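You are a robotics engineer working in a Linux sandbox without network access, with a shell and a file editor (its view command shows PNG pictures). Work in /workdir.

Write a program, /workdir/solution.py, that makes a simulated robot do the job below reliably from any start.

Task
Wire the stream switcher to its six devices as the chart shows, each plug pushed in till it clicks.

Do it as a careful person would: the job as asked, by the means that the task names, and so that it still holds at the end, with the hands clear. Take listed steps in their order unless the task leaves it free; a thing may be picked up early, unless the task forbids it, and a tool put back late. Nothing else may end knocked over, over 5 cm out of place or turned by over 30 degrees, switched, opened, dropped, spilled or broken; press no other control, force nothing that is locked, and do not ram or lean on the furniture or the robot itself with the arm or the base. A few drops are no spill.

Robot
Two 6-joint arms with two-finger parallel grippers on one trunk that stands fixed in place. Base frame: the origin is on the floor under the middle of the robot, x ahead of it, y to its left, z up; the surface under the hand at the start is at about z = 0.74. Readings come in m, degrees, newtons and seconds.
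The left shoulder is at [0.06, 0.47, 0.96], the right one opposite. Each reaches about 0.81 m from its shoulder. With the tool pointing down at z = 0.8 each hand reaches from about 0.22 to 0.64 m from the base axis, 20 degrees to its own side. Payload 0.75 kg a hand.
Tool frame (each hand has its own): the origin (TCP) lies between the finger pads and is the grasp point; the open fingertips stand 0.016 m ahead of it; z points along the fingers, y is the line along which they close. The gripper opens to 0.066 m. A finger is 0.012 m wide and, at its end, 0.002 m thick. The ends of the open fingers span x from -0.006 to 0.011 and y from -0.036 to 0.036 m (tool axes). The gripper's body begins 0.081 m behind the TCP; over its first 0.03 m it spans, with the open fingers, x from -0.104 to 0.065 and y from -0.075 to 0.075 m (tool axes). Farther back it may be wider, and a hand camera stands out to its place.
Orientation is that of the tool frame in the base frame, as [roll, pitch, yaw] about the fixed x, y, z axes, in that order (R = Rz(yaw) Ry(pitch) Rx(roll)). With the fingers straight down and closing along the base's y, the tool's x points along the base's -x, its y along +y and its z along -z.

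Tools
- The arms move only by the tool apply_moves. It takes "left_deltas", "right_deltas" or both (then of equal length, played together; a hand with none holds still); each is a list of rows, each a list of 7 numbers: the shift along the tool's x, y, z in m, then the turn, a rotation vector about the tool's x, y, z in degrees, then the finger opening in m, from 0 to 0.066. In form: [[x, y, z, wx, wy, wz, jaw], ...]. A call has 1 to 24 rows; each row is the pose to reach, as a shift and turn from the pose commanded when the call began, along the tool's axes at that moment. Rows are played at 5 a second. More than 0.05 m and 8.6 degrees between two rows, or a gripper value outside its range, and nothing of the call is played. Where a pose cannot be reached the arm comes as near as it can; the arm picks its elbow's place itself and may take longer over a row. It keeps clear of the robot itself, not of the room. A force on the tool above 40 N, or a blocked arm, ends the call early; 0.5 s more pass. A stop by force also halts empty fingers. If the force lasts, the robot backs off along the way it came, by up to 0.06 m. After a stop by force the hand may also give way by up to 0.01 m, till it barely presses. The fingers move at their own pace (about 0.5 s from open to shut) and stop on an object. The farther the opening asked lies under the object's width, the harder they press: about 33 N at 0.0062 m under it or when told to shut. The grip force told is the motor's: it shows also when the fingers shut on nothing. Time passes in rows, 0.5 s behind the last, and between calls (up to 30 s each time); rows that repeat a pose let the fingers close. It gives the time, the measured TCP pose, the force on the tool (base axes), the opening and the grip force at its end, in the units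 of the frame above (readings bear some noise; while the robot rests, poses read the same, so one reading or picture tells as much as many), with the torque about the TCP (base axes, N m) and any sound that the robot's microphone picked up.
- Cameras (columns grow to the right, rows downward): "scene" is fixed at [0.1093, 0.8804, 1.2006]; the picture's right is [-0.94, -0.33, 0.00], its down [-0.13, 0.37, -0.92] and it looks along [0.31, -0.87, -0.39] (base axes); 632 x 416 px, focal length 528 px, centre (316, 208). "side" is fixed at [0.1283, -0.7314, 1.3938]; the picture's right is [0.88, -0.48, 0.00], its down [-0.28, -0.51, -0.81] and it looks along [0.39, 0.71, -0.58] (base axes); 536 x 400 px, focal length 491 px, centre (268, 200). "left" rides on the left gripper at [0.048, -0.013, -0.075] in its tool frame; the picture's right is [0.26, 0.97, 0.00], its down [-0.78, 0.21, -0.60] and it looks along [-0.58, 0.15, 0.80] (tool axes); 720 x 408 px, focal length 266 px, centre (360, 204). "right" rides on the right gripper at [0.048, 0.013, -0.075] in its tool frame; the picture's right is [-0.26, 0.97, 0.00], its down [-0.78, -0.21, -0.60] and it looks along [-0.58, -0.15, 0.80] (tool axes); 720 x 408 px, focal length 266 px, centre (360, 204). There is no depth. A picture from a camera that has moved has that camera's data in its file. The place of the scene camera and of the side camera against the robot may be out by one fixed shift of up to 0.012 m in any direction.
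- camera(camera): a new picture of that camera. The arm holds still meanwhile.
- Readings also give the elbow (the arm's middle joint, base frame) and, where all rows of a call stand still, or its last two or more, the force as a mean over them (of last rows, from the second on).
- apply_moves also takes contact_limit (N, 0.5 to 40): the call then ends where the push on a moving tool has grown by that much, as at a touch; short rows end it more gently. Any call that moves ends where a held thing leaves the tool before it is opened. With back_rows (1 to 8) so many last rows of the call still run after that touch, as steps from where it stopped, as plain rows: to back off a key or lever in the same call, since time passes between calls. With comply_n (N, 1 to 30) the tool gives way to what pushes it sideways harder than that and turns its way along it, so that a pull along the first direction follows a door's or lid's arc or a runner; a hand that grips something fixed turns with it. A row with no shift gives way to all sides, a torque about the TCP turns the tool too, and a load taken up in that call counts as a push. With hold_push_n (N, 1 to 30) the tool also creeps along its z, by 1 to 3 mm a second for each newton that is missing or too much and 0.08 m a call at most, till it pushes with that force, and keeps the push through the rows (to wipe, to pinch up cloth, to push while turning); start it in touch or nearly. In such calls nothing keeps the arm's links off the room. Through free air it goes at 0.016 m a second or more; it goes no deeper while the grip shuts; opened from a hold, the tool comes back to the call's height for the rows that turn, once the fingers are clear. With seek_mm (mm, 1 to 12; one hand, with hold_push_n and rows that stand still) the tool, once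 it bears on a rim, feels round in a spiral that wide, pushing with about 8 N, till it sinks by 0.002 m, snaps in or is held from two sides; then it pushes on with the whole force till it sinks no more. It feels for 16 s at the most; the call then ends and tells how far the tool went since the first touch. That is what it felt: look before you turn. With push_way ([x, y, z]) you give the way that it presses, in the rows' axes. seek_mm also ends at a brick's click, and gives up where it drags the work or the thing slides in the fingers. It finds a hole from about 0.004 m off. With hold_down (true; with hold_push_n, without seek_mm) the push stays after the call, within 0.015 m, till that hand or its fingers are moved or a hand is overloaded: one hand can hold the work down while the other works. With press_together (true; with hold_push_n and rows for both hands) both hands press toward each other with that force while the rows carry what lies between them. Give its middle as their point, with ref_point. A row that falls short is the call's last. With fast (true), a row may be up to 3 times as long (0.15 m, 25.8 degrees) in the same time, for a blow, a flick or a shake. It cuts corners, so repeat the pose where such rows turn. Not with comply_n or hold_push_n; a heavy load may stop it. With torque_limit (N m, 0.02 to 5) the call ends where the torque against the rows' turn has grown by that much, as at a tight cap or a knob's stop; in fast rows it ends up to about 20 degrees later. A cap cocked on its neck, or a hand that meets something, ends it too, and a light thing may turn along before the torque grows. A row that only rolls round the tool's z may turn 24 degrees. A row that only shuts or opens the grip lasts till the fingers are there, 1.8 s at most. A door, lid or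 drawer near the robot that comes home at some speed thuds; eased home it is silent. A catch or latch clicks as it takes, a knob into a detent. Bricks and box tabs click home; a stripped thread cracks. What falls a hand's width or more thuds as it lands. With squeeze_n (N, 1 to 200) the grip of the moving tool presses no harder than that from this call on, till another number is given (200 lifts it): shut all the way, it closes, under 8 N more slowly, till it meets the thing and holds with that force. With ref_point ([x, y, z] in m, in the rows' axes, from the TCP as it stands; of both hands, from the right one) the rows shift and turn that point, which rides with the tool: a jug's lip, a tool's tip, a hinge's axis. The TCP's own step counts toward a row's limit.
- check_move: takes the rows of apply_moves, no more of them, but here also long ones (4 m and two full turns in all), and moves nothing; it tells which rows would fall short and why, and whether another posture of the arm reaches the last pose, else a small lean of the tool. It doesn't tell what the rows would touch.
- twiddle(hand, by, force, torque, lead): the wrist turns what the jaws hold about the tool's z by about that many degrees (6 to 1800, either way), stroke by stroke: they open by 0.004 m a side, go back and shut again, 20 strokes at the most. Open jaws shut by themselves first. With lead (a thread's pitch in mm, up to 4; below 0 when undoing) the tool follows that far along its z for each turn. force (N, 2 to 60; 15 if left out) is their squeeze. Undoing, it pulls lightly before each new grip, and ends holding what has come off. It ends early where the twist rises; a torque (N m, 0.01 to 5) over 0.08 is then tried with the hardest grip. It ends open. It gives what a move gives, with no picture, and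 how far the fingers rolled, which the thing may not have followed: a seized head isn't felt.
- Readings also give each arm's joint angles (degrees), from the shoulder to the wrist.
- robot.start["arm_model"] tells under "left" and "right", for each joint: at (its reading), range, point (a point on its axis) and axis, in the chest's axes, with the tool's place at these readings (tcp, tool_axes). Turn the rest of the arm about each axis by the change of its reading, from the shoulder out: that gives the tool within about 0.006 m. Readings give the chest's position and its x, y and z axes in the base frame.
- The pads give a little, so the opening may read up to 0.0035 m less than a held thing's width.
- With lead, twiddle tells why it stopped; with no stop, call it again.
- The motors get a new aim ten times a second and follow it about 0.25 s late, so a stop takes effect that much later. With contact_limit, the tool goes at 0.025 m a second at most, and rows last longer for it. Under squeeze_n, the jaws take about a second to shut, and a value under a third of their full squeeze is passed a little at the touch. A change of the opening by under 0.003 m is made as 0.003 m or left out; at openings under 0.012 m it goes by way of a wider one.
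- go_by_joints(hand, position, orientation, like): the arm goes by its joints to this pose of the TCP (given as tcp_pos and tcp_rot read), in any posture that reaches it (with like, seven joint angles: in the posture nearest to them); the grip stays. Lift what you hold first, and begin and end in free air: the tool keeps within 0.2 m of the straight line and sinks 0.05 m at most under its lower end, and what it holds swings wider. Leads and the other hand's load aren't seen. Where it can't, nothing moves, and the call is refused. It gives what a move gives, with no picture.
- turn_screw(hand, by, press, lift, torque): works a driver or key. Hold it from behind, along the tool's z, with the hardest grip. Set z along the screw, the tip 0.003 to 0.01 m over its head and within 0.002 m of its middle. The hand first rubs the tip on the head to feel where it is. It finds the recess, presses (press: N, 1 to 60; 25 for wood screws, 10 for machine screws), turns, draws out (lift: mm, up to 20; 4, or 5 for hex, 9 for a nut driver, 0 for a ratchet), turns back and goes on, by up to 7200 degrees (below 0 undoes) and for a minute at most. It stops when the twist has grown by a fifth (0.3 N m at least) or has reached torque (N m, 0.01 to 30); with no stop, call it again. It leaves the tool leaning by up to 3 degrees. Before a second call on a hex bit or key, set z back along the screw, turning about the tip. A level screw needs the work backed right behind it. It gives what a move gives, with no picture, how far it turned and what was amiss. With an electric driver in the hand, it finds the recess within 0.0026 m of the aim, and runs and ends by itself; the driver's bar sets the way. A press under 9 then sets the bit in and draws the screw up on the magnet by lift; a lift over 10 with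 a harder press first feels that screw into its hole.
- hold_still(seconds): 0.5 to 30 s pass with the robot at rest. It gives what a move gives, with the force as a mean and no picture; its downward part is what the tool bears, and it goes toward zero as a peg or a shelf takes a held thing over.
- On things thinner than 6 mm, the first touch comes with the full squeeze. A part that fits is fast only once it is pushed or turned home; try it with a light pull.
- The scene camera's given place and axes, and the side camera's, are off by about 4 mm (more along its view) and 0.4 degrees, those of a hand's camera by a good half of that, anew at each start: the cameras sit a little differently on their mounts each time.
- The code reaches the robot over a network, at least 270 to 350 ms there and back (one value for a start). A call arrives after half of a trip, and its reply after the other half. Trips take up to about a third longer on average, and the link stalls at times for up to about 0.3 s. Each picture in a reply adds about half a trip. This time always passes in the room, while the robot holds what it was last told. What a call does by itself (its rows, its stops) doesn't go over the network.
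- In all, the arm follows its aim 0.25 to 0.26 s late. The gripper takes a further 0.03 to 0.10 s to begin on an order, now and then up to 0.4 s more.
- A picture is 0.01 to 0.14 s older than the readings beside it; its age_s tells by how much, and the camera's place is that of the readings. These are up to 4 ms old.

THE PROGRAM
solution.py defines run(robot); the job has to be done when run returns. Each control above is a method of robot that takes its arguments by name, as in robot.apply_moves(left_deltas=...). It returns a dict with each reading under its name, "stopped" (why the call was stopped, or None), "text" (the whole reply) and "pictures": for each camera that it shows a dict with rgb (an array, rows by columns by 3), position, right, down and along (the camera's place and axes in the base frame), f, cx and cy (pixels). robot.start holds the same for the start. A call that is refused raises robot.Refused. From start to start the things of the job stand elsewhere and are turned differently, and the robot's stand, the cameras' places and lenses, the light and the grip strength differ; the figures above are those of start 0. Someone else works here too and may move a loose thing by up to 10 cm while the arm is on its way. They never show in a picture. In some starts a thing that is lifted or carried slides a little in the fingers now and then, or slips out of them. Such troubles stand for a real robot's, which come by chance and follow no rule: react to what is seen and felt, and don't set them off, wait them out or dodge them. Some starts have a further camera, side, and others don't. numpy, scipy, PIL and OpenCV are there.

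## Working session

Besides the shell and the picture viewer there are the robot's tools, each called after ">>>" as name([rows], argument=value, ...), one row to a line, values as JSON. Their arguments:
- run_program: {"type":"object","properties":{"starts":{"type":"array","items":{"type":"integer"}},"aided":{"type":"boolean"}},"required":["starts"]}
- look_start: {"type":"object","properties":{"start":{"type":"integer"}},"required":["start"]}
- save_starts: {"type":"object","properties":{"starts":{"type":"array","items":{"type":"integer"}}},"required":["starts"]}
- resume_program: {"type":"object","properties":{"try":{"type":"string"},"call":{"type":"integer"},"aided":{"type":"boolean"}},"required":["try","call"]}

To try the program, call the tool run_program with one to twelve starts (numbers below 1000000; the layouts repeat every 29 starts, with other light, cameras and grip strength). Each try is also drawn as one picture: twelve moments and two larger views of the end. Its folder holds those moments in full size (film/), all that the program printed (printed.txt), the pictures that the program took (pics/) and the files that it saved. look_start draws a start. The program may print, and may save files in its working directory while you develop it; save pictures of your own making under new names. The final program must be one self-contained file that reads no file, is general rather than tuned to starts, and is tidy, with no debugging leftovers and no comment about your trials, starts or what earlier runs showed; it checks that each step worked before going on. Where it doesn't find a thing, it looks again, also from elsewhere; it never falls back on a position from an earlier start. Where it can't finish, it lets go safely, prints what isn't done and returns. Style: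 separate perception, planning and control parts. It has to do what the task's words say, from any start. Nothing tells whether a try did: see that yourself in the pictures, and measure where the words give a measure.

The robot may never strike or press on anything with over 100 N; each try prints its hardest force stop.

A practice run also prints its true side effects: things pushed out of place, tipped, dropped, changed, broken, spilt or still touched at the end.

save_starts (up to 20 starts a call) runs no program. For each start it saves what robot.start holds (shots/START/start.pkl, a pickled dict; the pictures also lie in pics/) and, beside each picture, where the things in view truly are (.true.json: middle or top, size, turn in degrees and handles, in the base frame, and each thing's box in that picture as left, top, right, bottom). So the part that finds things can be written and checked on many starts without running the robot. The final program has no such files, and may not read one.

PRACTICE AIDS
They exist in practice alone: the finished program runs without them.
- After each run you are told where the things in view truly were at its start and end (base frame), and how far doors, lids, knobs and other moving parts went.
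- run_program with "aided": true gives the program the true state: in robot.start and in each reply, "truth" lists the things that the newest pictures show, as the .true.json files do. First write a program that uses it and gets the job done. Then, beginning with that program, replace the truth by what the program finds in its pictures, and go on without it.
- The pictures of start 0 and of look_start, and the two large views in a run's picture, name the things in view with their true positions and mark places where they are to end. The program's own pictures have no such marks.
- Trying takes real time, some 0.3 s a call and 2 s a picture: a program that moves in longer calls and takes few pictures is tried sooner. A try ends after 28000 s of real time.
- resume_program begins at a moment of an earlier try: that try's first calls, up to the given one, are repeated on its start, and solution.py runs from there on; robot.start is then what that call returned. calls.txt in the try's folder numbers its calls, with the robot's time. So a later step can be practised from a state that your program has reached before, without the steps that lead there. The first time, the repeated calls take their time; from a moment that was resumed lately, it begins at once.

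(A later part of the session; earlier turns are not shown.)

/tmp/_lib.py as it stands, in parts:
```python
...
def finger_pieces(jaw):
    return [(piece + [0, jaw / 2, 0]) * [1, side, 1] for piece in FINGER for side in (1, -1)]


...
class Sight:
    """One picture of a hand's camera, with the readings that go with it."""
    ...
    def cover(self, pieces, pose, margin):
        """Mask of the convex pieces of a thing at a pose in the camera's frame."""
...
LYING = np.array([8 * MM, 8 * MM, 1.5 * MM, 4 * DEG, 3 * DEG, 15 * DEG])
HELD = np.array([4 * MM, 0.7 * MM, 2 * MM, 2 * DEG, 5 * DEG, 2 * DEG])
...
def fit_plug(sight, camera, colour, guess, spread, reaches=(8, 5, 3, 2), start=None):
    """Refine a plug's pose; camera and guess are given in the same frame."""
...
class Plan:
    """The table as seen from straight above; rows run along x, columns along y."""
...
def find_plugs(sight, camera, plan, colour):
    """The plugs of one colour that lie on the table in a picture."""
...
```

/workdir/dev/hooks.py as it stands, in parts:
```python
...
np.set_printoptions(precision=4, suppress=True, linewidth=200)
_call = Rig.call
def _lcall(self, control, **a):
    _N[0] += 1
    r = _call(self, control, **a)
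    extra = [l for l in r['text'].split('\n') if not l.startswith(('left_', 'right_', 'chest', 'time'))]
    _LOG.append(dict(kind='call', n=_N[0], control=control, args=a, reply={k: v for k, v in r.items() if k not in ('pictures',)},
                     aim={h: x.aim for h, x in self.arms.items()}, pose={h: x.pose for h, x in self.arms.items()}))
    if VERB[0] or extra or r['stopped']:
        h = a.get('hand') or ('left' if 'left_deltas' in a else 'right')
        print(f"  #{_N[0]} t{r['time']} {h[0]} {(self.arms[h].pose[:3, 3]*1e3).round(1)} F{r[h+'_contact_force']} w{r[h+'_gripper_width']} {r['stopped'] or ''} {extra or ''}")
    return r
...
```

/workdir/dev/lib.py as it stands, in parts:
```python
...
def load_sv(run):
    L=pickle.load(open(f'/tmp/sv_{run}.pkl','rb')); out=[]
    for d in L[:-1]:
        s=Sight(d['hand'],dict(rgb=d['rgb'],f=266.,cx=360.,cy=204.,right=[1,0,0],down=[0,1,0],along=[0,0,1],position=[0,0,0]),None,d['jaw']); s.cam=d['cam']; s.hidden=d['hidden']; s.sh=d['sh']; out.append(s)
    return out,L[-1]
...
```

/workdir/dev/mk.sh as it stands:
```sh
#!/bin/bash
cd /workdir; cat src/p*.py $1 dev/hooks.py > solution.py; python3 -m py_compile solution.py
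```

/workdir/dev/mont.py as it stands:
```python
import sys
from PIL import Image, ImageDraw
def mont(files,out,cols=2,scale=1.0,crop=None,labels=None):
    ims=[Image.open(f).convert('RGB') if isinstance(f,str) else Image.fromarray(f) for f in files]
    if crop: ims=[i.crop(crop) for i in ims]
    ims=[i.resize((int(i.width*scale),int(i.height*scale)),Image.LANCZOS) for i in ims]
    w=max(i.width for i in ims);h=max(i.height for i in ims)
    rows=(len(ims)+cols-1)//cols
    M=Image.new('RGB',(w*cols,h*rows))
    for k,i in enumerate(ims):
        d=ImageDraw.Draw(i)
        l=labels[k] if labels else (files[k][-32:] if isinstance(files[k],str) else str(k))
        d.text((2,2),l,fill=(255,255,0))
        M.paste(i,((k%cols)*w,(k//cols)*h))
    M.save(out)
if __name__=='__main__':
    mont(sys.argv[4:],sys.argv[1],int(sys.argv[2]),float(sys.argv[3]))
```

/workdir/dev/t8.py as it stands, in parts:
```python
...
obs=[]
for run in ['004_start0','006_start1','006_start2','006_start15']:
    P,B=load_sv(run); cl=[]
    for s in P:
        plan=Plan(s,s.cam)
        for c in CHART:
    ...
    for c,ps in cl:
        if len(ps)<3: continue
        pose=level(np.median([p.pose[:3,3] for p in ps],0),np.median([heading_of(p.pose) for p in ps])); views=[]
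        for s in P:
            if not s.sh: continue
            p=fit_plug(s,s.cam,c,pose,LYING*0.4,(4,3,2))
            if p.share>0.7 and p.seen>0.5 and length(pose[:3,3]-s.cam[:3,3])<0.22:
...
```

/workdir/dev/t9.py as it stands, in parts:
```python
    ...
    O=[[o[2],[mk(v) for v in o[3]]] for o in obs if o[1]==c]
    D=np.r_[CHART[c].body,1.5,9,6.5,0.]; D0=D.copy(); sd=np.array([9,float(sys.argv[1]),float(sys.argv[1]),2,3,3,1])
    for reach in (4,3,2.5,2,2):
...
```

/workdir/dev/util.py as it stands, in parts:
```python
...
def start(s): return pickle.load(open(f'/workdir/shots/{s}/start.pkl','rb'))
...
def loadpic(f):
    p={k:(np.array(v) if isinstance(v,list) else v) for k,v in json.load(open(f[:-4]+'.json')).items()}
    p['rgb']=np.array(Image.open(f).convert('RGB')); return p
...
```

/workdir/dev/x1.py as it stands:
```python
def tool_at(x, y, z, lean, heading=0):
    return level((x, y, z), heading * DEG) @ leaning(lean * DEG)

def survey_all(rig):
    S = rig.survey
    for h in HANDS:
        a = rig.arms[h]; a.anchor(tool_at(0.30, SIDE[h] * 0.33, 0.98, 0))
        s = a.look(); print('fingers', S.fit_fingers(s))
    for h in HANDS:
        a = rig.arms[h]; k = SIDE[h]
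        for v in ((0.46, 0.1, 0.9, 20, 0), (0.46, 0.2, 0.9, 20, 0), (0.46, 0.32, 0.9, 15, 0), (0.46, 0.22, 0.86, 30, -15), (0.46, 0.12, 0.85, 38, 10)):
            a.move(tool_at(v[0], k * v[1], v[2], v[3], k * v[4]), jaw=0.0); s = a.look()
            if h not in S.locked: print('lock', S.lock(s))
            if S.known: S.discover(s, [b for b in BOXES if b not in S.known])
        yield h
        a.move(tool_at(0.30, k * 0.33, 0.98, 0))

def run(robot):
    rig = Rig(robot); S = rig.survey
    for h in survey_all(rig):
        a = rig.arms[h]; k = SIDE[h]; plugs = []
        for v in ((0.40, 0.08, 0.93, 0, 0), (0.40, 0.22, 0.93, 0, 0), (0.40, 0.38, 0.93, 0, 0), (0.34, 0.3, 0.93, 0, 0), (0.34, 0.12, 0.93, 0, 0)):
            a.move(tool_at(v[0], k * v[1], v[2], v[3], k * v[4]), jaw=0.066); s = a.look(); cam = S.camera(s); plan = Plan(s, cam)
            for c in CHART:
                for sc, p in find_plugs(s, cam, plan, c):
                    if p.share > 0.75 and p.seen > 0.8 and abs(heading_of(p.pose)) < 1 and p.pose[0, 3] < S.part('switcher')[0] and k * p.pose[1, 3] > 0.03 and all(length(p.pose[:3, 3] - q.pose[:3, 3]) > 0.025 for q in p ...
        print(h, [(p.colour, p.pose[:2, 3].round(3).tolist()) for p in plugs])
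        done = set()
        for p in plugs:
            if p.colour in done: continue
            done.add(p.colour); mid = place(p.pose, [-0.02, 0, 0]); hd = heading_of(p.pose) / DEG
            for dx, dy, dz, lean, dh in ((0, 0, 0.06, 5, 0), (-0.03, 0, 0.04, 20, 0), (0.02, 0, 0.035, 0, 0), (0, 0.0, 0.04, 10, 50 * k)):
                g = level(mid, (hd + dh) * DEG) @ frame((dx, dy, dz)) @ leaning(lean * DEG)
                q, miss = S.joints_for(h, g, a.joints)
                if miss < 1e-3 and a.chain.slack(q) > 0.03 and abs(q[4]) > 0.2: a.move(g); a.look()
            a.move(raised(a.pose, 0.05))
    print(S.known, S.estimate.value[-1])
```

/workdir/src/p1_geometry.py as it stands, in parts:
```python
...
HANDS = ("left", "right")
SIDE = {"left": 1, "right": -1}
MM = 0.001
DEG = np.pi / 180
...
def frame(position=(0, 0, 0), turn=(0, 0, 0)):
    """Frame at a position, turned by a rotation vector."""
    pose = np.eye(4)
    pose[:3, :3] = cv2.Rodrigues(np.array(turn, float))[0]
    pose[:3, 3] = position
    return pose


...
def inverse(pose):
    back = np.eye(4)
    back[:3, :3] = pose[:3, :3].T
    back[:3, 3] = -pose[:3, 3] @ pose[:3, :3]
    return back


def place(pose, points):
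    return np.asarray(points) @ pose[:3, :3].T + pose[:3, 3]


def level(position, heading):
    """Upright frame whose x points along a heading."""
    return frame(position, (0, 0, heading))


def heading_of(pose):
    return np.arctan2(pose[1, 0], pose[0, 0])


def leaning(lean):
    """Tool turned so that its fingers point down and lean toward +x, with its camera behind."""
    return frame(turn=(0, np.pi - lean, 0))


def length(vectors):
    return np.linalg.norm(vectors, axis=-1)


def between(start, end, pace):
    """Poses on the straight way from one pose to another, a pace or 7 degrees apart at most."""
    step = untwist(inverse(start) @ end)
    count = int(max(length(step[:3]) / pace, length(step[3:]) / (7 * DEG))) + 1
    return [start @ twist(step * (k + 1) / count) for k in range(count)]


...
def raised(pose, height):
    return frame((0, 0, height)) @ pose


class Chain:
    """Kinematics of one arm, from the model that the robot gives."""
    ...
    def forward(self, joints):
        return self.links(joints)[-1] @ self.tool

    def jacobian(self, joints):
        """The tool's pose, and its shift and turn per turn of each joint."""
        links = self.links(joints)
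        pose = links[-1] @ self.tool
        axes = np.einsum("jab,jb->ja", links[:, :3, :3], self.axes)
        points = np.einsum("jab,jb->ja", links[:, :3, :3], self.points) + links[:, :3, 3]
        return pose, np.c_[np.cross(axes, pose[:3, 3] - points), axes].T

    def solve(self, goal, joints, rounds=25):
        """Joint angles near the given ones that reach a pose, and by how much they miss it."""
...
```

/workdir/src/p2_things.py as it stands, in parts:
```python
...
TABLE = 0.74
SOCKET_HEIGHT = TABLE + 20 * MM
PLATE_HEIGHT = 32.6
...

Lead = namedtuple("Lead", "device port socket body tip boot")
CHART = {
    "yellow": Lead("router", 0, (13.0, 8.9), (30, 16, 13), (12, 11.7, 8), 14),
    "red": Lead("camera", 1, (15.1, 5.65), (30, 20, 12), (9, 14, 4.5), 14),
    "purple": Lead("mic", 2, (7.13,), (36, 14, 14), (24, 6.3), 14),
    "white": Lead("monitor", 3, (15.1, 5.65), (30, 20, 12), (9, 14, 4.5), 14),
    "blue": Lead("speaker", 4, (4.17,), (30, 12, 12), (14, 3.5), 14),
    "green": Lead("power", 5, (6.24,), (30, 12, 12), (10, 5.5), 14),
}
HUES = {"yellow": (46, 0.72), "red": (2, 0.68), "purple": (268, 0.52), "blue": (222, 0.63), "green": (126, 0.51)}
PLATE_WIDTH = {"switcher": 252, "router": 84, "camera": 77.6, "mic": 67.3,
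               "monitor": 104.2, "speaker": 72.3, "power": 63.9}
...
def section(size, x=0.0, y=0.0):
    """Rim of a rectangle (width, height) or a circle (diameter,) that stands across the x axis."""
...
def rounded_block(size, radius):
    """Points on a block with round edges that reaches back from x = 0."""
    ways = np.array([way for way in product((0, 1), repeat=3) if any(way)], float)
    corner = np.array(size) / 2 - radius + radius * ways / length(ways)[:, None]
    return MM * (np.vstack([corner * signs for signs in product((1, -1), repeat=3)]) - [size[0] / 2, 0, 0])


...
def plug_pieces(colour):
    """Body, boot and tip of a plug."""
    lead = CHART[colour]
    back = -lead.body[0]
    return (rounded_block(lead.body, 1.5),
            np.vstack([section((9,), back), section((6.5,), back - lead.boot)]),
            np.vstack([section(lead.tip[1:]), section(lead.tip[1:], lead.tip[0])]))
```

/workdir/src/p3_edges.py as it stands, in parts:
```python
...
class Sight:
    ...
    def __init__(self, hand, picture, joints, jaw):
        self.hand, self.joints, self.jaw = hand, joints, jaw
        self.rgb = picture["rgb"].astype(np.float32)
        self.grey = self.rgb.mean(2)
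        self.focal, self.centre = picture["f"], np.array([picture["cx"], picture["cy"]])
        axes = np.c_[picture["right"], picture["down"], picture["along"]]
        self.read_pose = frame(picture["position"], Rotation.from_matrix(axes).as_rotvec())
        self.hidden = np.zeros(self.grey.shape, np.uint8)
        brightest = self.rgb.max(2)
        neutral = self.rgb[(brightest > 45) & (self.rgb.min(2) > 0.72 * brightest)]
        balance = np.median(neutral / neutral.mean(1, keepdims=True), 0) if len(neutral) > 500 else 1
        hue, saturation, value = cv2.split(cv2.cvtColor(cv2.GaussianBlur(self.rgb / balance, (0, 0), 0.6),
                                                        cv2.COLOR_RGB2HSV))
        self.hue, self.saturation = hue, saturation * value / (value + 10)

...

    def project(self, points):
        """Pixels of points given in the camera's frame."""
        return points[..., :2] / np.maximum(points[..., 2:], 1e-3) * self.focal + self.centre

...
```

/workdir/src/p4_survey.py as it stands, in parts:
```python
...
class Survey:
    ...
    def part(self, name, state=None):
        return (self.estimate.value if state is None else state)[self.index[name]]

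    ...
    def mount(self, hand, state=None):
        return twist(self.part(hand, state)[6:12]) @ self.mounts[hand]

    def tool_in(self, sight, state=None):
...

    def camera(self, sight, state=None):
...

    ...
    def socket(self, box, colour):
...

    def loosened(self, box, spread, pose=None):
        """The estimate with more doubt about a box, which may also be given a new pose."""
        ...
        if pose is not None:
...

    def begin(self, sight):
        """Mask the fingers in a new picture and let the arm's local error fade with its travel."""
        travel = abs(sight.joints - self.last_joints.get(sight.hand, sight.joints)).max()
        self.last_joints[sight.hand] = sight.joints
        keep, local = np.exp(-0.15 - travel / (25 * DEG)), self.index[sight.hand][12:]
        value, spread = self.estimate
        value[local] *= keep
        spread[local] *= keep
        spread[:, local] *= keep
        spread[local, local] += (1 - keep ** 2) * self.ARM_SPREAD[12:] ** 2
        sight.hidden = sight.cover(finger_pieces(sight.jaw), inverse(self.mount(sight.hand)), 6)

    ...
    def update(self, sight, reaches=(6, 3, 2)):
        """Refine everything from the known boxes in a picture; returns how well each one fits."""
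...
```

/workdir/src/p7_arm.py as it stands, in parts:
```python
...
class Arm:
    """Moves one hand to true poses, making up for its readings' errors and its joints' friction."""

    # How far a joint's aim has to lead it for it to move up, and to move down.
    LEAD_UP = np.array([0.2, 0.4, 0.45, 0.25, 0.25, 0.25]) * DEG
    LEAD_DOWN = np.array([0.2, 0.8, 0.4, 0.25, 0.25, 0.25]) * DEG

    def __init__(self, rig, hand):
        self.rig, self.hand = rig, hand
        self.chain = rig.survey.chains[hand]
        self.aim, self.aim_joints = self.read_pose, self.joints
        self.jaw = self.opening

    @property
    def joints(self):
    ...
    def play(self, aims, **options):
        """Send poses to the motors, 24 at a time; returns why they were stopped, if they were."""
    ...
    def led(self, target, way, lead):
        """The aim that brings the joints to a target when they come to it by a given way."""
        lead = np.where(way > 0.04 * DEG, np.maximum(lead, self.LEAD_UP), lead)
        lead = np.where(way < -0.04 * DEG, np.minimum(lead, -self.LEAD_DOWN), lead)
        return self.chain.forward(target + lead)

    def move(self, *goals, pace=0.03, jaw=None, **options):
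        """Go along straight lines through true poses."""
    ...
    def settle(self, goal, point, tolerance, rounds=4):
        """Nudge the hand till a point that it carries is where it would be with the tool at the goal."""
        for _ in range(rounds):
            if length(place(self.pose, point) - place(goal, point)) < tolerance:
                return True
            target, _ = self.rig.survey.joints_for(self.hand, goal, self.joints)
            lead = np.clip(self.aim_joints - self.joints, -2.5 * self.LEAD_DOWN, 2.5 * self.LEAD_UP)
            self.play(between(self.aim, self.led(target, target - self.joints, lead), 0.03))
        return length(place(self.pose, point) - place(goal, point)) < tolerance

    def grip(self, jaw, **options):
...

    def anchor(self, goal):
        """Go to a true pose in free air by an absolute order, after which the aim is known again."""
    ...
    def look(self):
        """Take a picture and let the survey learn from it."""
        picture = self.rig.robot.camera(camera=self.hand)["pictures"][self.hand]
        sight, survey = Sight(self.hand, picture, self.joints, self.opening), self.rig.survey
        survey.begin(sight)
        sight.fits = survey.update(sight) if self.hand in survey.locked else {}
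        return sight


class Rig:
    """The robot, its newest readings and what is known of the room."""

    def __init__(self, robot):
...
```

```bash
cd /workdir/dev; python3 - <<'E'
s=open('hooks.py').read()
s=s.replace("_call = Rig.call","""_DBG = open('dbg.txt', 'w')
def dbg(*a): print(*a, file=_DBG, flush=True)
_call = Rig.call""")
s=s.replace("""('left_', 'right_', 'chest', 'time'))]""","""('left_', 'right_', 'chest', 'time', 'left joints allow', 'right joints allow'))]""")
s=s.replace("    if VERB[0] or extra or r['stopped']:\n","    if True:\n").replace("""        print(f"  #{""","""        dbg(f"  #{""")
open('hooks.py','w').write(s)
E
cat >> lib.py <<'E'
from util import loadpic
def log(run): return pickle.load(open(f'/workdir/runs/{run}/log.pkl','rb'))
def sight_of(run,e):
    s=Sight(e['hand'],loadpic(f"/workdir/runs/{run}/pics/{e['n']:03d}_{e['hand']}.png"),e['joints'],e['jaw'])
    s.cam=e['cam']; s.mount=e['mount']; s.tool=e['tool']; s.sh=e['fits']; s.n=e['n']; s.boxes=e['boxes']
    s.hidden=s.cover(finger_pieces(s.jaw),inverse(s.mount),6); return s
def sights(run): return [sight_of(run,e) for e in log(run) if e['kind']=='look']
E
python3 - <<'E'
s=open('t8.py').read()
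s=s.replace("['004_start0','006_start1','006_start2','006_start15']","['008_start0','008_start3','008_start8','008_start17']")
s=s.replace("    P,B=load_sv(run); cl=[]\n    for s in P:\n","  PP=sights(run); B={'switcher':PP[-1].boxes['switcher'][:3,3]}\n  for h in HANDS:\n    P=[s for s in PP if s.hand==h][6:]; cl=[]\n    for s in P[:5]:\n")
s=s.replace("if len(ps)<3: continue","if len(ps)<2: continue").replace("if not s.sh: continue","pass").replace("LYING*0.4,(4,3,2)","LYING*0.4,(8,5,3,2)").replace("<0.22","<0.3")
open('t8.py','w').write(s)
E
python3 t8.py; python3 t9.py 3; python3 t9.py 0.01
cat > t10.py <<'E'
from lib import *
R=[]
for run in ['008_start0','008_start3','008_start8','008_start17']:
    st=start(int(run.split('start')[1])); ch={h:Chain(st,h) for h in HANDS}; L=[e for e in log(run) if e['kind']=='call']; prev={}
    for a,b in zip(L,L[1:]):
        h=a['args'].get('hand') or ('left' if 'left_deltas' in a['args'] else 'right')
        q=np.radians(a['reply'][h+'_joint angles'])[ch[h].moving]; qa,_=ch[h].solve(b['aim'][h],q)
        if h in prev and a['control']=='apply_moves':
            pose,J=ch[h].jacobian(q); R.append(np.r_[np.degrees(qa-q),np.degrees(q-prev[h]),J[2],int(run.split('start')[1])*2+(h=='right'),np.degrees(q[4])])
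        prev[h]=q
R=np.array(R)
for j in range(6):
    for sg in(1,-1):
        m=(R[:,6+j]*sg>2)&(abs(R[:,19])>15); print(j,sg,m.sum(),np.percentile(R[m,j],[10,50,90]).round(2),[round(float(np.median(R[m&(R[:,18]==k),j])),2) for k in np.unique(R[:,18])],'slope vs arm',np.polyfit(R[m,12+j],R[m,j],1).round(2) if j in(1,2,3,4) else '')
E
python3 t10.py
```

```text
0 1 97 [0.06 0.23 0.42] [0.28, 0.27, 0.23, 0.28, 0.29, 0.22, 0.2, 0.21] slope vs arm 
0 -1 81 [-0.48 -0.22 -0.04] [-0.18, -0.34, -0.24, -0.12, -0.31, -0.17, -0.18, -0.16] slope vs arm 
1 1 73 [-0.6  -0.28  0.01] [-0.14, -0.33, -0.29, -0.18, -0.42, -0.34, -0.22, -0.25] slope vs arm [0.87 0.12]
1 -1 109 [-2.05 -1.68 -1.17] [-1.57, -1.8, -1.3, -1.82, -1.56, -1.76, -1.59, -1.79] slope vs arm [4.09 0.09]
2 1 105 [-0.38  0.    0.38] [0.18, 0.18, 0.02, -0.06, -0.1, -0.02, -0.08, 0.1] slope vs arm [-0.31 -0.08]
2 -1 73 [-1.77 -1.38 -0.9 ] [-1.46, -1.42, -1.11, -1.5, -1.16, -1.31, -1.38, -1.52] slope vs arm [ 0.86 -1.08]
3 1 65 [-0.02  0.27  0.49] [0.26, 0.32, 0.05, 0.38, 0.23, 0.3, 0.24, 0.32] slope vs arm [4.88 0.28]
3 -1 79 [-0.85 -0.41 -0.09] [-0.5, -0.44, -0.41, -0.41, -0.45, -0.24, -0.31, -0.33] slope vs arm [ 0.55 -0.41]
4 1 88 [0.05 0.43 0.74] [0.59, 0.62, 0.24, 0.48, 0.51, 0.37, 0.39, 0.47] slope vs arm [-2.88  0.44]
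4 -1 98 [-0.58 -0.09  0.23] [-0.35, -0.31, -0.07, -0.24, -0.06, -0.04, -0.09, -0.04] slope vs arm [ 5.75 -0.06]
5 1 90 [0.17 0.5  0.8 ] [0.57, 0.46, 0.5, 0.57, 0.41, 0.41, 0.54, 0.33] slope vs arm 
5 -1 94 [-0.82 -0.42 -0.08] [-0.34, -0.44, -0.27, -0.35, -0.43, -0.36, -0.48, -0.52] slope vs arm Traceback (most recent call last):
  File "/workdir/dev/t8.py", line 4, in <module>
    PP=sights(run); B={'switcher':PP[-1].boxes['switcher'][:3,3]}
  File "/workdir/dev/lib.py", line 61, in sights
    def sights(run): return [sight_of(run,e) for e in log(run) if e['kind']=='look']
                             ~~~~~~~~^^^^^^^
  File "/workdir/dev/lib.py", line 58, in sight_of
    s=Sight(e['hand'],loadpic(f"/workdir/runs/{run}/pics/{e['n']:03d}_{e['hand']}.png"),e['joints'],e['jaw'])
                      ~~~~~~~^^^^^^^^^^^^^^^^^^^^^^^^^^^^^^^^^^^^^^^^^^^^^^^^^^^^^^^^^^
  File "/workdir/dev/util.py", line 16, in loadpic
    p={k:(np.array(v) if isinstance(v,list) else v) for k,v in json.load(open(f[:-4]+'.json')).items()}
                                                                         ~~~~^^^^^^^^^^^^^^^^
FileNotFoundError: [Errno 2] No such file or directory: '/workdir/runs/008_start0/pics/006_left.json'
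Traceback (most recent call last):
  File "/workdir/dev/t9.py", line 32, in <module>
    print(c,D.round(2),np.median(abs(np.concatenate(allr))).round(2),'z',[round(float(place(o[0],[-0.015,0,0])[2]-0.74)*1e3,1) for o in O],'pitch',[round(float(o[0][2,0])*57.3) for o in O],'roll',[round(float(o[0][2,1])*57.3) for o in O])
                                     ~~~~~~~~~~~~~~^^^^^^
ValueError: need at least one array to concatenate
Traceback (most recent call last):
  File "/workdir/dev/t9.py", line 32, in <module>
    print(c,D.round(2),np.median(abs(np.concatenate(allr))).round(2),'z',[round(float(place(o[0],[-0.015,0,0])[2]-0.74)*1e3,1) for o in O],'pitch',[round(float(o[0][2,0])*57.3) for o in O],'roll',[round(float(o[0][2,1])*57.3) for o in O])
                                     ~~~~~~~~~~~~~~^^^^^^
ValueError: need at least one array to concatenate
```

```bash
cd /workdir/runs/008_start0; ls pics | grep png | tr '\n' ' '; head -12 calls.txt; df -h /workdir | tail -1; du -sh /workdir/runs
```

```text
000_left.png 000_right.png 000_scene.png 000_side.png 002_left.png 004_right.png 007_left.png 009_left.png 011_left.png 014_left.png 016_left.png 019_left.png 021_left.png 024_left.png 026_left.png 029_left.png 031_left.png 034_left.png 036_left.png 039_left.png 042_left.png 045_left.png 047_left.png 050_left.png 053_left.png 056_left.png 058_left.png 061_left.png 066_right.png 068_right.png 070_right.png 073_right.png 075_right.png 078_right.png 080_right.png 083_right.png 085_right.png 088_right.png 090_right.png 093_right.png 095_right.png 097_right.png 101_right.png 103_right.png 106_right.png 108_right.png 112_right.png 114_right.png 116_right.png 119_right.png 1 1.9 s go_by_joints
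2 2.2 s camera
3 4.4 s go_by_joints
4 4.7 s camera
5 7.7 s apply_moves
6 8.0 s camera
7 10.2 s apply_moves
8 10.5 s camera
9 12.4 s apply_moves
10 12.7 s camera
11 14.6 s apply_moves
12 14.9 s camera
/dev/vda        252G  3.0G   79G   4% /
390M	/workdir/runs
```

```bash
cd /workdir/dev; python3 - <<'E'
s=open('lib.py').read()
s=s.replace("""def log(run): return pickle.load(open(f'/workdir/runs/{run}/log.pkl','rb'))""","""def log(run):
    L=pickle.load(open(f'/workdir/runs/{run}/log.pkl','rb'))
    F=sorted((f for f in glob.glob(f'/workdir/runs/{run}/pics/*.png') if not f.split('/')[-1].startswith('000_') and f.endswith(('left.png','right.png'))),key=lambda f:int(f.split('/')[-1].split('_')[0]))
    for e,f in zip([e for e in L if e['kind']=='look'],F): e['file']=f; assert e['hand'] in f
    return L""")
s=s.replace("""loadpic(f"/workdir/runs/{run}/pics/{e['n']:03d}_{e['hand']}.png")""","loadpic(e['file'])")
open('lib.py','w').write(s)
E
python3 t8.py; python3 t9.py 3; python3 t9.py 0.01
```

```text
[('purple', 8), ('purple', 3), ('yellow', 8), ('yellow', 7), ('white', 8), ('red', 6), ('blue', 5), ('green', 8), ('yellow', 9), ('yellow', 6), ('purple', 8), ('purple', 4), ('white', 6), ('white', 3), ('red', 3), ('red', 4), ('blue', 4), ('green', 8), ('green', 3), ('blue', 3), ('purple', 4), ('purple', 4), ('white', 5), ('white', 5), ('yellow', 8), ('yellow', 8), ('red', 8), ('blue', 7), ('green', 7), ('green', 8), ('blue', 5), ('red', 4), ('red', 3), ('purple', 6), ('purple', 6), ('white', 7), ('white', 7), ('yellow', 6), ('yellow', 6), ('red', 5), ('red', 3), ('blue', 12), ('blue', 6), ('green', 9), ('green', 8)]
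yellow [33.49 16.47 13.81  2.61  9.62  6.3   0.61] 0.17 z [3.3, 3.2, 3.6, 4.0, 3.2, 2.6, 2.8, 3.0] pitch [0, 0, 0, 2, -2, 0, -1, 0] roll [-2, -2, -2, -6, -3, -2, -3, -4]
red [32.95 19.87 12.43  2.23  8.99  6.39  0.51] 0.21 z [4.4, 5.0, 4.2, 3.1, 0.8, 0.8, 2.9, 4.1] pitch [-6, -18, 0, -1, -5, 1, -8, -1] roll [-1, 6, -4, -1, 0, -2, 0, -4]
purple [34.16 14.37 14.52  2.35  9.08  6.3   0.07] 0.15 z [4.0, 4.2, 4.7, 4.1, 3.7, 3.7, 4.0, 3.7] pitch [-1, -3, -1, 0, 0, 0, 0, -1] roll [-1, -1, -2, -2, 0, 0, -1, -1]
white [31.68 20.32 11.85  1.76  8.96  7.1  -0.18] 0.14 z [3.1, 3.5, 3.1, 1.8, 3.6, 2.7, 2.9] pitch [-1, -1, -1, -1, 1, 0, 0] roll [0, 0, 0, 0, -2, 1, 0]
blue [34.25 12.5  12.13  2.38  9.02  6.41  0.1 ] 0.2 z [3.2, 2.9, 3.4, 2.4, 2.9, 2.5, 1.2] pitch [-2, 0, -2, 0, 0, -1, 1] roll [-1, 1, -1, -3, -4, -1, -3]
green [32.79 13.05 13.25  2.1   9.26  6.25  0.26] 0.21 z [2.4, 2.5, 2.0, 3.0, 4.3, 3.8, 2.9] pitch [-1, -4, -1, -1, -2, -1, -1] roll [-2, -2, -11, -3, -3, -1, -4]
yellow [32.36 16.   13.01  1.96  9.85  6.16  0.87] 0.16 z [3.6, 3.2, 3.7, 4.0, 3.5, 2.7, 3.0, 2.9] pitch [0, 0, -1, 2, -2, 0, -1, 0] roll [-3, -2, -2, -6, -3, -2, -4, -4]
red [32.93 20.   12.    2.11  9.    6.48  0.49] 0.21 z [3.9, 5.8, 4.3, 3.0, 1.0, 0.8, 2.5, 4.1] pitch [-3, -17, 0, 0, -7, 0, -6, -1] roll [-1, 6, -3, -1, -1, -2, 0, -3]
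purple [33.65 14.   14.    1.87  8.97  6.11  0.28] 0.15 z [4.1, 4.2, 4.4, 4.0, 3.9, 4.1, 4.2, 3.8] pitch [-1, -2, -1, 0, 0, -1, 0, -1] roll [-1, -1, -1, -2, 0, 1, -1, -1]
white [31.41 20.01 12.    1.77  8.73  6.93 -0.  ] 0.15 z [3.4, 4.1, 3.5, 2.4, 3.7, 3.1, 2.7] pitch [-1, -1, -1, -2, 1, -2, -1] roll [0, 0, 0, 0, -3, 0, 0]
blue [33.86 12.01 12.    2.2   8.84  6.21  0.36] 0.2 z [3.6, 3.1, 3.9, 2.6, 3.3, 2.5, 1.2] pitch [-2, 0, -1, 0, 0, 0, 1] roll [0, 3, 1, -1, -5, 0, -1]
green [31.16 12.01 12.    1.09  9.26  5.96  0.73] 0.22 z [2.9, 3.0, 3.0, 3.8, 3.4, 4.1, 3.6] pitch [-1, -3, -3, 0, -1, -1, -1] roll [0, -1, -10, 0, -4, 1, -5]
```

```bash
cd /workdir/src; python3 - <<'E'
s=open('p2_things.py').read()
a=s.index('CHART = {'); b=s.index('HUES =')
s=s[:a]+'''CHART = {
    "yellow": Lead("router", 0, (13.0, 8.9), (32, 16, 13), (15, 11.7, 8)),
    "red": Lead("camera", 1, (15.1, 5.65), (32, 20, 12), (11, 14, 4.5)),
    "purple": Lead("mic", 2, (7.13,), (34, 14, 14), (30, 6.3)),
    "white": Lead("monitor", 3, (15.1, 5.65), (32, 20, 12), (11, 14, 4.5)),
    "blue": Lead("speaker", 4, (4.17,), (34, 12, 12), (14, 3.5)),
    "green": Lead("power", 5, (6.24,), (32, 13, 13), (10, 5.5)),
}
BOOT = 10
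'''+s[b:]
s=s.replace('"device port socket body tip boot"','"device port socket body tip"').replace('TABLE + 20 * MM','TABLE + 23 * MM')
s=s.replace('rounded_block(lead.body, 1.5)','rounded_block(lead.body, 2)').replace('section((6.5,), back - lead.boot)','section((6.3,), back - BOOT)')
open('p2_things.py','w').write(s)
s=open('p3_edges.py').read()
a=s.index('        hue, saturation, value = cv2.split'); b=s.index('    def project(')
s=s[:a]+'''        smooth = cv2.GaussianBlur(self.rgb / balance, (0, 0), 0.6)
        self.hue, saturation, self.value = cv2.split(cv2.cvtColor(smooth, cv2.COLOR_RGB2HSV))
        self.chroma = saturation * self.value

    def strength(self, colour, brightness):
        hue, saturation = HUES[colour]
        apart = abs((self.hue - hue + 180) % 360 - 180)
        return np.clip((24 - apart) / 10, 0, 1) * self.chroma / (brightness + 10) / saturation

    def likeness(self, colour):
        """How much each pixel has a lead's colour, from 0 to 1; for white, how much it lacks colour."""
        if colour not in HUES:
            return np.clip(2.5 - 10 * self.chroma / (self.value + 10), 0, 1)
        return np.clip(1.6 * self.strength(colour, self.value) - 0.4, 0, 1)

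    def tone(self, colour):
        """A picture in which a lead of that colour is brighter than what is round it."""
        if colour not in HUES:
            return self.grey
        return 40 + 100 * self.strength(colour, cv2.GaussianBlur(self.value, (0, 0), 4))

'''+s[b:]
open('p3_edges.py','w').write(s)
s=open('p7_arm.py').read()
s=s.replace('''    # How far a joint's aim has to lead it for it to move up, and to move down.
    LEAD_UP = np.array([0.2, 0.4, 0.45, 0.25, 0.25, 0.25]) * DEG
    LEAD_DOWN = np.array([0.2, 0.8, 0.4, 0.25, 0.25, 0.25]) * DEG
''','''    # A joint sags by so much per metre of lever, and sticks till its aim leads it by so much more.
    SAG = np.array([0, 2.3, 2.2, 0, 0, 0]) * DEG
    FRICTION = np.array([0.2, 0.62, 0.55, 0.28, 0.22, 0.36]) * DEG
''')
s=s.replace('''        lead = np.where(way > 0.04 * DEG, np.maximum(lead, self.LEAD_UP), lead)
        lead = np.where(way < -0.04 * DEG, np.minimum(lead, -self.LEAD_DOWN), lead)
        return self.chain.forward(target + lead)
''','''        lead = np.where(way > 0.04 * DEG, np.maximum(lead, self.FRICTION), lead)
        lead = np.where(way < -0.04 * DEG, np.minimum(lead, -self.FRICTION), lead)
        return self.chain.forward(target + self.sag(target) + lead)

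    def sag(self, joints):
        return self.SAG * self.chain.jacobian(joints)[1][2]
''')
s=s.replace("np.clip(self.aim_joints - self.joints, -2.5 * self.LEAD_DOWN, 2.5 * self.LEAD_UP)","np.clip(self.aim_joints - self.joints - self.sag(target), -3 * self.FRICTION, 3 * self.FRICTION)")
open('p7_arm.py','w').write(s)
E
cd ../dev; sed -i 's/^def sights(run).*/def sights(run,dz=0):\n    P=[sight_of(run,e) for e in log(run) if e["kind"]=="look"]\n    for s in P: s.cam=raised(s.cam,dz)\n    return P/' lib.py; sed -i 's/PP=sights(run)/PP=sights(run,0.003)/' t8.py; sed -i 's/D=np.r_\[CHART\[c\].body,1.5,9,6.5,0.\]/D=np.r_[CHART[c].body,2,9,6.3,0.]/' t9.py;  python3 t8.py | tail -c 100; python3 t9.py 3 | cut -c1-130; python3 t9.py 0.01 | cut -c1-130
```

```text
 6), ('purple', 6), ('red', 5), ('red', 3), ('blue', 6), ('blue', 11), ('green', 11), ('green', 9)]
yellow [34.21 16.38 13.39  2.21  8.81  6.28 -0.05] 0.14 z [6.4, 6.2, 6.4, 6.4, 6.2, 5.8, 6.0, 6.2] pitch [-1, 0, 0, 0, -2, 0, 0, 0
red [34.21 20.39 12.6   2.34  8.83  6.42 -0.18] 0.14 z [5.5, 5.8, 5.9, 5.2, 5.1, 4.9, 5.2, 6.0] pitch [-1, -1, 0, 0, 0, 4, 0, 0] r
purple [34.06 14.27 14.25  2.11  8.81  6.23 -0.2 ] 0.12 z [7.2, 7.3, 7.3, 6.4, 6.8, 6.8, 7.0, 6.8] pitch [-1, -2, 0, 0, 0, 0, 0, 0
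white [32.29 20.21 11.59  1.5   9.    6.67 -0.03] 0.12 z [5.8, 6.3, 5.7, 5.6, 4.8, 5.2, 5.3, 5.3] pitch [0, 0, 0, -1, 0, 0, 0, 0] 
blue [34.18 12.43 12.44  2.17  8.86  6.33 -0.34] 0.14 z [6.2, 5.5, 5.9, 5.5, 5.4, 5.9, 5.9, 5.6] pitch [-1, 0, 0, 1, 0, 0, 0, 0] r
green [33.96 13.3  13.03  2.06  8.61  6.18 -0.14] 0.18 z [5.8, 5.0, 5.8, 5.0, 6.0, 5.6, 6.3, 6.2] pitch [-1, 0, -1, -2, -1, 0, 0, 
yellow [33.76 16.01 13.    1.86  8.65  6.12  0.18] 0.13 z [6.6, 6.3, 6.5, 6.5, 6.5, 5.9, 6.3, 6.2] pitch [-1, 0, 0, 0, -2, 0, 0, 0
red [33.7  20.   12.01  1.98  8.64  6.24  0.09] 0.13 z [5.9, 6.5, 6.6, 5.6, 5.5, 5.6, 5.6, 6.8] pitch [-1, -1, 0, 0, 0, 4, 0, 0] r
purple [33.77 14.   14.    1.88  8.72  6.11 -0.05] 0.12 z [7.2, 7.5, 7.4, 6.4, 6.8, 6.9, 7.2, 6.8] pitch [0, -2, 0, 0, 0, 0, 0, 0]
white [32.11 20.01 11.99  1.68  8.91  6.59  0.1 ] 0.12 z [6.0, 6.4, 5.8, 5.8, 5.0, 5.3, 5.3, 5.3] pitch [-1, 0, 0, -1, 0, 0, 0, 0]
blue [33.68 12.   12.    1.82  8.68  6.15 -0.07] 0.14 z [6.3, 5.6, 6.0, 5.9, 5.6, 6.2, 6.1, 5.7] pitch [-1, 0, -1, 0, 0, 0, 0, 0] 
green [33.78 13.01 13.    1.93  8.49  6.07  0.  ] 0.18 z [5.9, 4.9, 5.8, 5.2, 6.0, 5.5, 6.5, 6.4] pitch [-1, 0, -1, -2, 0, 0, 0, -
```

```bash
cd /workdir/src; python3 - <<'E'
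s=open('p2_things.py').read()
s=s.replace('(32, 16, 13), (15,','(34, 16, 13), (13,').replace('(32, 20, 12), (11,','(34, 20, 12), (9,').replace('(32, 13, 13), (10,','(34, 13, 13), (9.5,')
s=s.replace('section((9,), back), section((6.3,)','section((8.7,), back), section((6.2,)')
open('p2_things.py','w').write(s)
s=open('p7_arm.py').read()
s=s.replace('''        survey.begin(sight)
        sight.fits = survey.update(sight) if self.hand in survey.locked else {}
''','''        survey.begin(sight)
        fingers = sight.hidden
        if self.held:
            pose = inverse(survey.mount(self.hand)) @ self.held.pose
            sight.hidden = fingers | sight.cover(plug_pieces(self.held.colour), pose, 6)
        sight.fits = survey.update(sight) if self.hand in survey.locked else {}
        sight.hidden = fingers
''').replace('''        self.jaw = self.opening

''','''        self.jaw, self.held = self.opening, None

''',1)
open('p7_arm.py','w').write(s)
s=open('p4_survey.py').read()
s=s.replace("inverse(self.mount(sight.hand)), 6)","inverse(self.mount(sight.hand)), 3)")
open('p4_survey.py','w').write(s)
E
cd ../dev; sed -i 's/inverse(s.mount),6)/inverse(s.mount),3)/' lib.py
python3 - <<'E'
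s=open('x1.py').read()
s=s[:s.index('def run(robot)')].replace('def survey_all(rig):','def survey_all(rig, hands=HANDS):').replace("    for h in HANDS:\n        a = rig.arms[h]; k","    for h in hands:\n        a = rig.arms[h]; k").replace("print(","dbg(")
s+='''
PINCH = np.array([3.5, 0, 11]) * MM
def fmt(T): return f"{(T[:3,3]*1e3).round(1)} {np.degrees(Rotation.from_matrix(T[:3,:3]).as_euler('xyz')).round(1)}"
def grip_in_plug(colour, lean):
    R = leaning(lean); low = place(R, [8.4 * MM, 0, 16.5 * MM]); pin = place(R, PINCH)
    return frame((-0.018 - pin[0], 0, -CHART[colour].body[2] * MM / 2 + 1.5 * MM - low[2])) @ R

def see_plugs(rig, h):
    S = rig.survey; a = rig.arms[h]; k = SIDE[h]; plugs = []
    for v in ((0.40, 0.08, 0.93, 0, 0), (0.40, 0.22, 0.93, 0, 0), (0.40, 0.38, 0.93, 0, 0)):
        a.move(tool_at(v[0], k * v[1], v[2], v[3], k * v[4]), jaw=0.066); s = a.look(); cam = S.camera(s); plan = Plan(s, cam)
        for c in CHART:
            for sc, p in find_plugs(s, cam, plan, c):
                if p.share > 0.75 and p.seen > 0.8 and abs(heading_of(p.pose)) < 1 and p.pose[0, 3] < S.part('switcher')[0] and all(length(p.pose[:3, 3] - q.pose[:3, 3]) > 0.025 for q in plugs): plugs.append(p)
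    dbg(h, [(p.colour, p.pose[:2, 3].round(3).tolist()) for p in plugs]); return plugs

def flat(p): return level((*p.pose[:2, 3], TABLE + CHART[p.colour].body[2] * MM / 2), heading_of(p.pose))
def pick(rig, h, p, lean):
    S = rig.survey; a = rig.arms[h]; c = p.colour; G = grip_in_plug(c, lean); w = CHART[c].body[1] * MM
    a.move(raised(flat(p) @ G @ frame((0, 0, -0.05)), 0.01), jaw=w + 0.02)
    s = a.look(); p = fit_plug(s, S.camera(s), c, flat(p), LYING); dbg('hover', s.n, fmt(p.pose), p.share, p.seen)
    a.move(flat(p) @ G @ frame((0, 0, -0.012)), pace=0.015)
    s = a.look(); p = fit_plug(s, S.camera(s), c, flat(p), LYING); dbg('low', s.n, fmt(p.pose), p.share, p.seen)
    dbg('settle', a.settle(flat(p) @ G, PINCH, 1.2 * MM), fmt(inverse(flat(p) @ G) @ a.pose))
    a.grip(0.0)
    s = a.look(); g = inverse(S.tool_in(s)) @ flat(p); q = fit_plug(s, S.mount(h), c, g, HELD * [1, 3, 0.4, 1, 0.4, 2]); dbg('shut', s.n, 'guess', fmt(g), 'fit', fmt(q.pose), q.share, q.seen, a.opening)
    a.held = q
    a.move(raised(a.pose, 0.035), pace=0.015); check(rig, h, 'lift')
def check(rig, h, tag):
    S = rig.survey; a = rig.arms[h]
    s = a.look(); q = fit_plug(s, S.mount(h), a.held.colour, a.held.pose, HELD, (6, 4, 3, 2)); d = inverse(a.held.pose) @ q.pose
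    dbg(tag, s.n, 'moved in hand', fmt(d), round(q.share, 2), round(q.seen, 2), {k[:3]: round(v, 2) for k, v in s.fits.items()}); a.held = q
def rel(rig, h, box):
    a = rig.arms[h]; c = a.held.colour
    return fmt(inverse(rig.survey.socket(box, c)) @ a.pose @ a.held.pose @ frame((CHART[c].tip[0] * MM, 0, 0)))
def line_up(rig, h, box, gap=0.005):
    S = rig.survey; a = rig.arms[h]; c = a.held.colour; T = CHART[c].tip[0] * MM
    goal = lambda d: S.socket(box, c) @ frame((-T - d, 0, 0)) @ inverse(a.held.pose)
    a.move(raised(goal(0.035), 0.025)); check(rig, h, 'carried')
    a.move(goal(0.014), pace=0.012); check(rig, h, 'near'); dbg(' rel', rel(rig, h, box))
    for k in range(2):
        ok = a.settle(goal(gap), place(a.held.pose, [T, 0, 0]), 0.8 * MM); dbg(' settle', ok, rel(rig, h, box)); check(rig, h, 'lined'); dbg(' rel', rel(rig, h, box))
'''
open('xc.py','w').write(s)
E
cat > x2.py <<'E'
def run(robot):
    rig = Rig(robot); S = rig.survey; h = 'left'; a = rig.arms[h]
    next(survey_all(rig, [h])); plugs = see_plugs(rig, h)
    for c, box, lean, sel in (('yellow', 'switcher', 28, min), ('purple', 'mic', 25, min)):
        p = sel([p for p in plugs if p.colour == c], key=lambda p: p.pose[1, 3])
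        pick(rig, h, p, lean * DEG); line_up(rig, h, box)
        way = a.held.pose[:3, 0].tolist()
        a.play([a.aim] * 3, hold_push_n=25, seek_mm=4, push_way=way); dbg(' rel', rel(rig, h, box), fmt(S.box(box)))
        S.estimate = S.loosened(box, [0.01, 0.003, 0.03]); check(rig, h, 'pushed'); dbg(' rel', rel(rig, h, box), fmt(S.box(box)))
        robot.camera(camera='scene')
        q = a.joints; a.play([a.aim] * 2); dbg('still', np.degrees(a.joints - q).round(1))
        a.held = None; a.grip(CHART[c].body[1] * MM + 0.01); a.look()
        a.play(between(a.aim, raised(a.aim, 0.06), 0.02)); a.look()
        a.anchor(raised(a.pose, 0.02))
E
./mk.sh "dev/xc.py dev/x2.py"
```

```text
(no output)
```

>>> run_program(starts=[0,17])

```text
start 0: the program ran to its end; ended at 113 s after 90 calls; force stops 2, the hardest at 40 N; side effects: none; picture: runs/009_start0/film.png
truly, at the start (base frame, m): yellow lead middle [0.346, 0.283, 0.744]; yellow plug middle [0.47, 0.308, 0.746], turned -94.0 degrees; yellow plug middle [0.465, 0.238, 0.746], turned -94.0 degrees; red lead middle [0.343, -0.02, 0.743]; red plug middle [0.464, 0.012, 0.746], turned -92.0 degrees; red plug middle [0.462, -0.058, 0.746], turned -92.0 degrees; purple lead middle [0.334, 0.357, 0.744]; purple plug middle [0.452, 0.421, 0.747], turned -76.0 degrees; purple plug middle [0.469, 0.353, 0.747], turned -77.0 degrees; white lead middle [0.319, 0.136, 0.743]; white plug middle [0.437, 0.177, 0.746], turned -87.0 degrees; white plug middle [0.441, 0.107, 0.746], turned -87.0 degrees; blue lead middle [0.36, -0.312, 0.743]; blue plug middle [0.485, -0.29, 0.746], turned -96.0 degrees; blue plug middle [0.477, -0.36, 0.746], turned -96.0 degrees; green lead middle [0.388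, -0.141, 0.743]
truly, at the end (base frame, m): yellow lead middle [0.386, 0.212, 0.745]; yellow plug middle [0.484, 0.315, 0.746], turned -63.0 degrees; yellow plug middle [0.519, 0.139, 0.746], turned -109.0 degrees; red lead middle [0.343, -0.02, 0.743]; red plug middle [0.464, 0.012, 0.746], turned -92.0 degrees; red plug middle [0.462, -0.058, 0.746], turned -92.0 degrees; purple lead middle [0.386, 0.28, 0.747]; purple plug middle [0.453, 0.422, 0.747], turned -50.0 degrees; purple plug middle [0.546, 0.23, 0.764], turned -88.0 degrees; white lead middle [0.319, 0.136, 0.743]; white plug middle [0.437, 0.177, 0.746], turned -87.0 degrees; white plug middle [0.441, 0.107, 0.746], turned -87.0 degrees; blue lead middle [0.36, -0.312, 0.743]; blue plug middle [0.485, -0.29, 0.746], turned -96.0 degrees; blue plug middle [0.477, -0.36, 0.746], turned -96.0 degrees; green lead middle [0.388, -0.141, 0.743]

start 17: the program ran to its end; ended at 121 s after 88 calls; force stops 0; side effects: none; picture: runs/009_start17/film.png
truly, at the start (base frame, m): yellow lead middle [0.378, 0.236, 0.743]; yellow plug middle [0.489, 0.296, 0.746], turned -78.0 degrees; yellow plug middle [0.504, 0.227, 0.746], turned -78.0 degrees; red lead middle [0.304, -0.03, 0.743]; red plug middle [0.416, 0.025, 0.746], turned -80.0 degrees; red plug middle [0.428, -0.044, 0.746], turned -80.0 degrees; purple lead middle [0.306, 0.425, 0.743]; purple plug middle [0.44, 0.438, 0.747], turned -99.0 degrees; purple plug middle [0.428, 0.369, 0.747], turned -99.0 degrees; white lead middle [0.36, 0.123, 0.743]; white plug middle [0.474, 0.173, 0.746], turned -83.0 degrees; white plug middle [0.483, 0.104, 0.746], turned -83.0 degrees; blue lead middle [0.306, -0.283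, 0.743]; blue plug middle [0.426, -0.243, 0.746], turned -87.0 degrees; blue plug middle [0.43, -0.313, 0.746], turned -87.0 degrees; green lead middle [0.303, -0.107, 0.745]
truly, at the end (base frame, m): yellow lead middle [0.388, 0.195, 0.744]; yellow plug middle [0.49, 0.294, 0.746], turned -68.0 degrees; yellow plug middle [0.52, 0.13, 0.746], turned -97.0 degrees; red lead middle [0.304, -0.03, 0.743]; red plug middle [0.416, 0.025, 0.746], turned -80.0 degrees; red plug middle [0.428, -0.044, 0.746], turned -80.0 degrees; purple lead middle [0.372, 0.29, 0.744]; purple plug middle [0.443, 0.439, 0.747], turned -43.0 degrees; purple plug middle [0.526, 0.231, 0.747], turned -95.0 degrees; white lead middle [0.36, 0.123, 0.743]; white plug middle [0.474, 0.173, 0.746], turned -83.0 degrees; white plug middle [0.483, 0.104, 0.746], turned -83.0 degrees; blue lead middle [0.306, -0.283, 0.743]; blue plug middle [0.426, -0.243, 0.746], turned -87.0 degrees; blue plug middle [0.43, -0.313, 0.746], turned -87.0 degrees; green lead middle [0.303, -0.107, 0.745]
```

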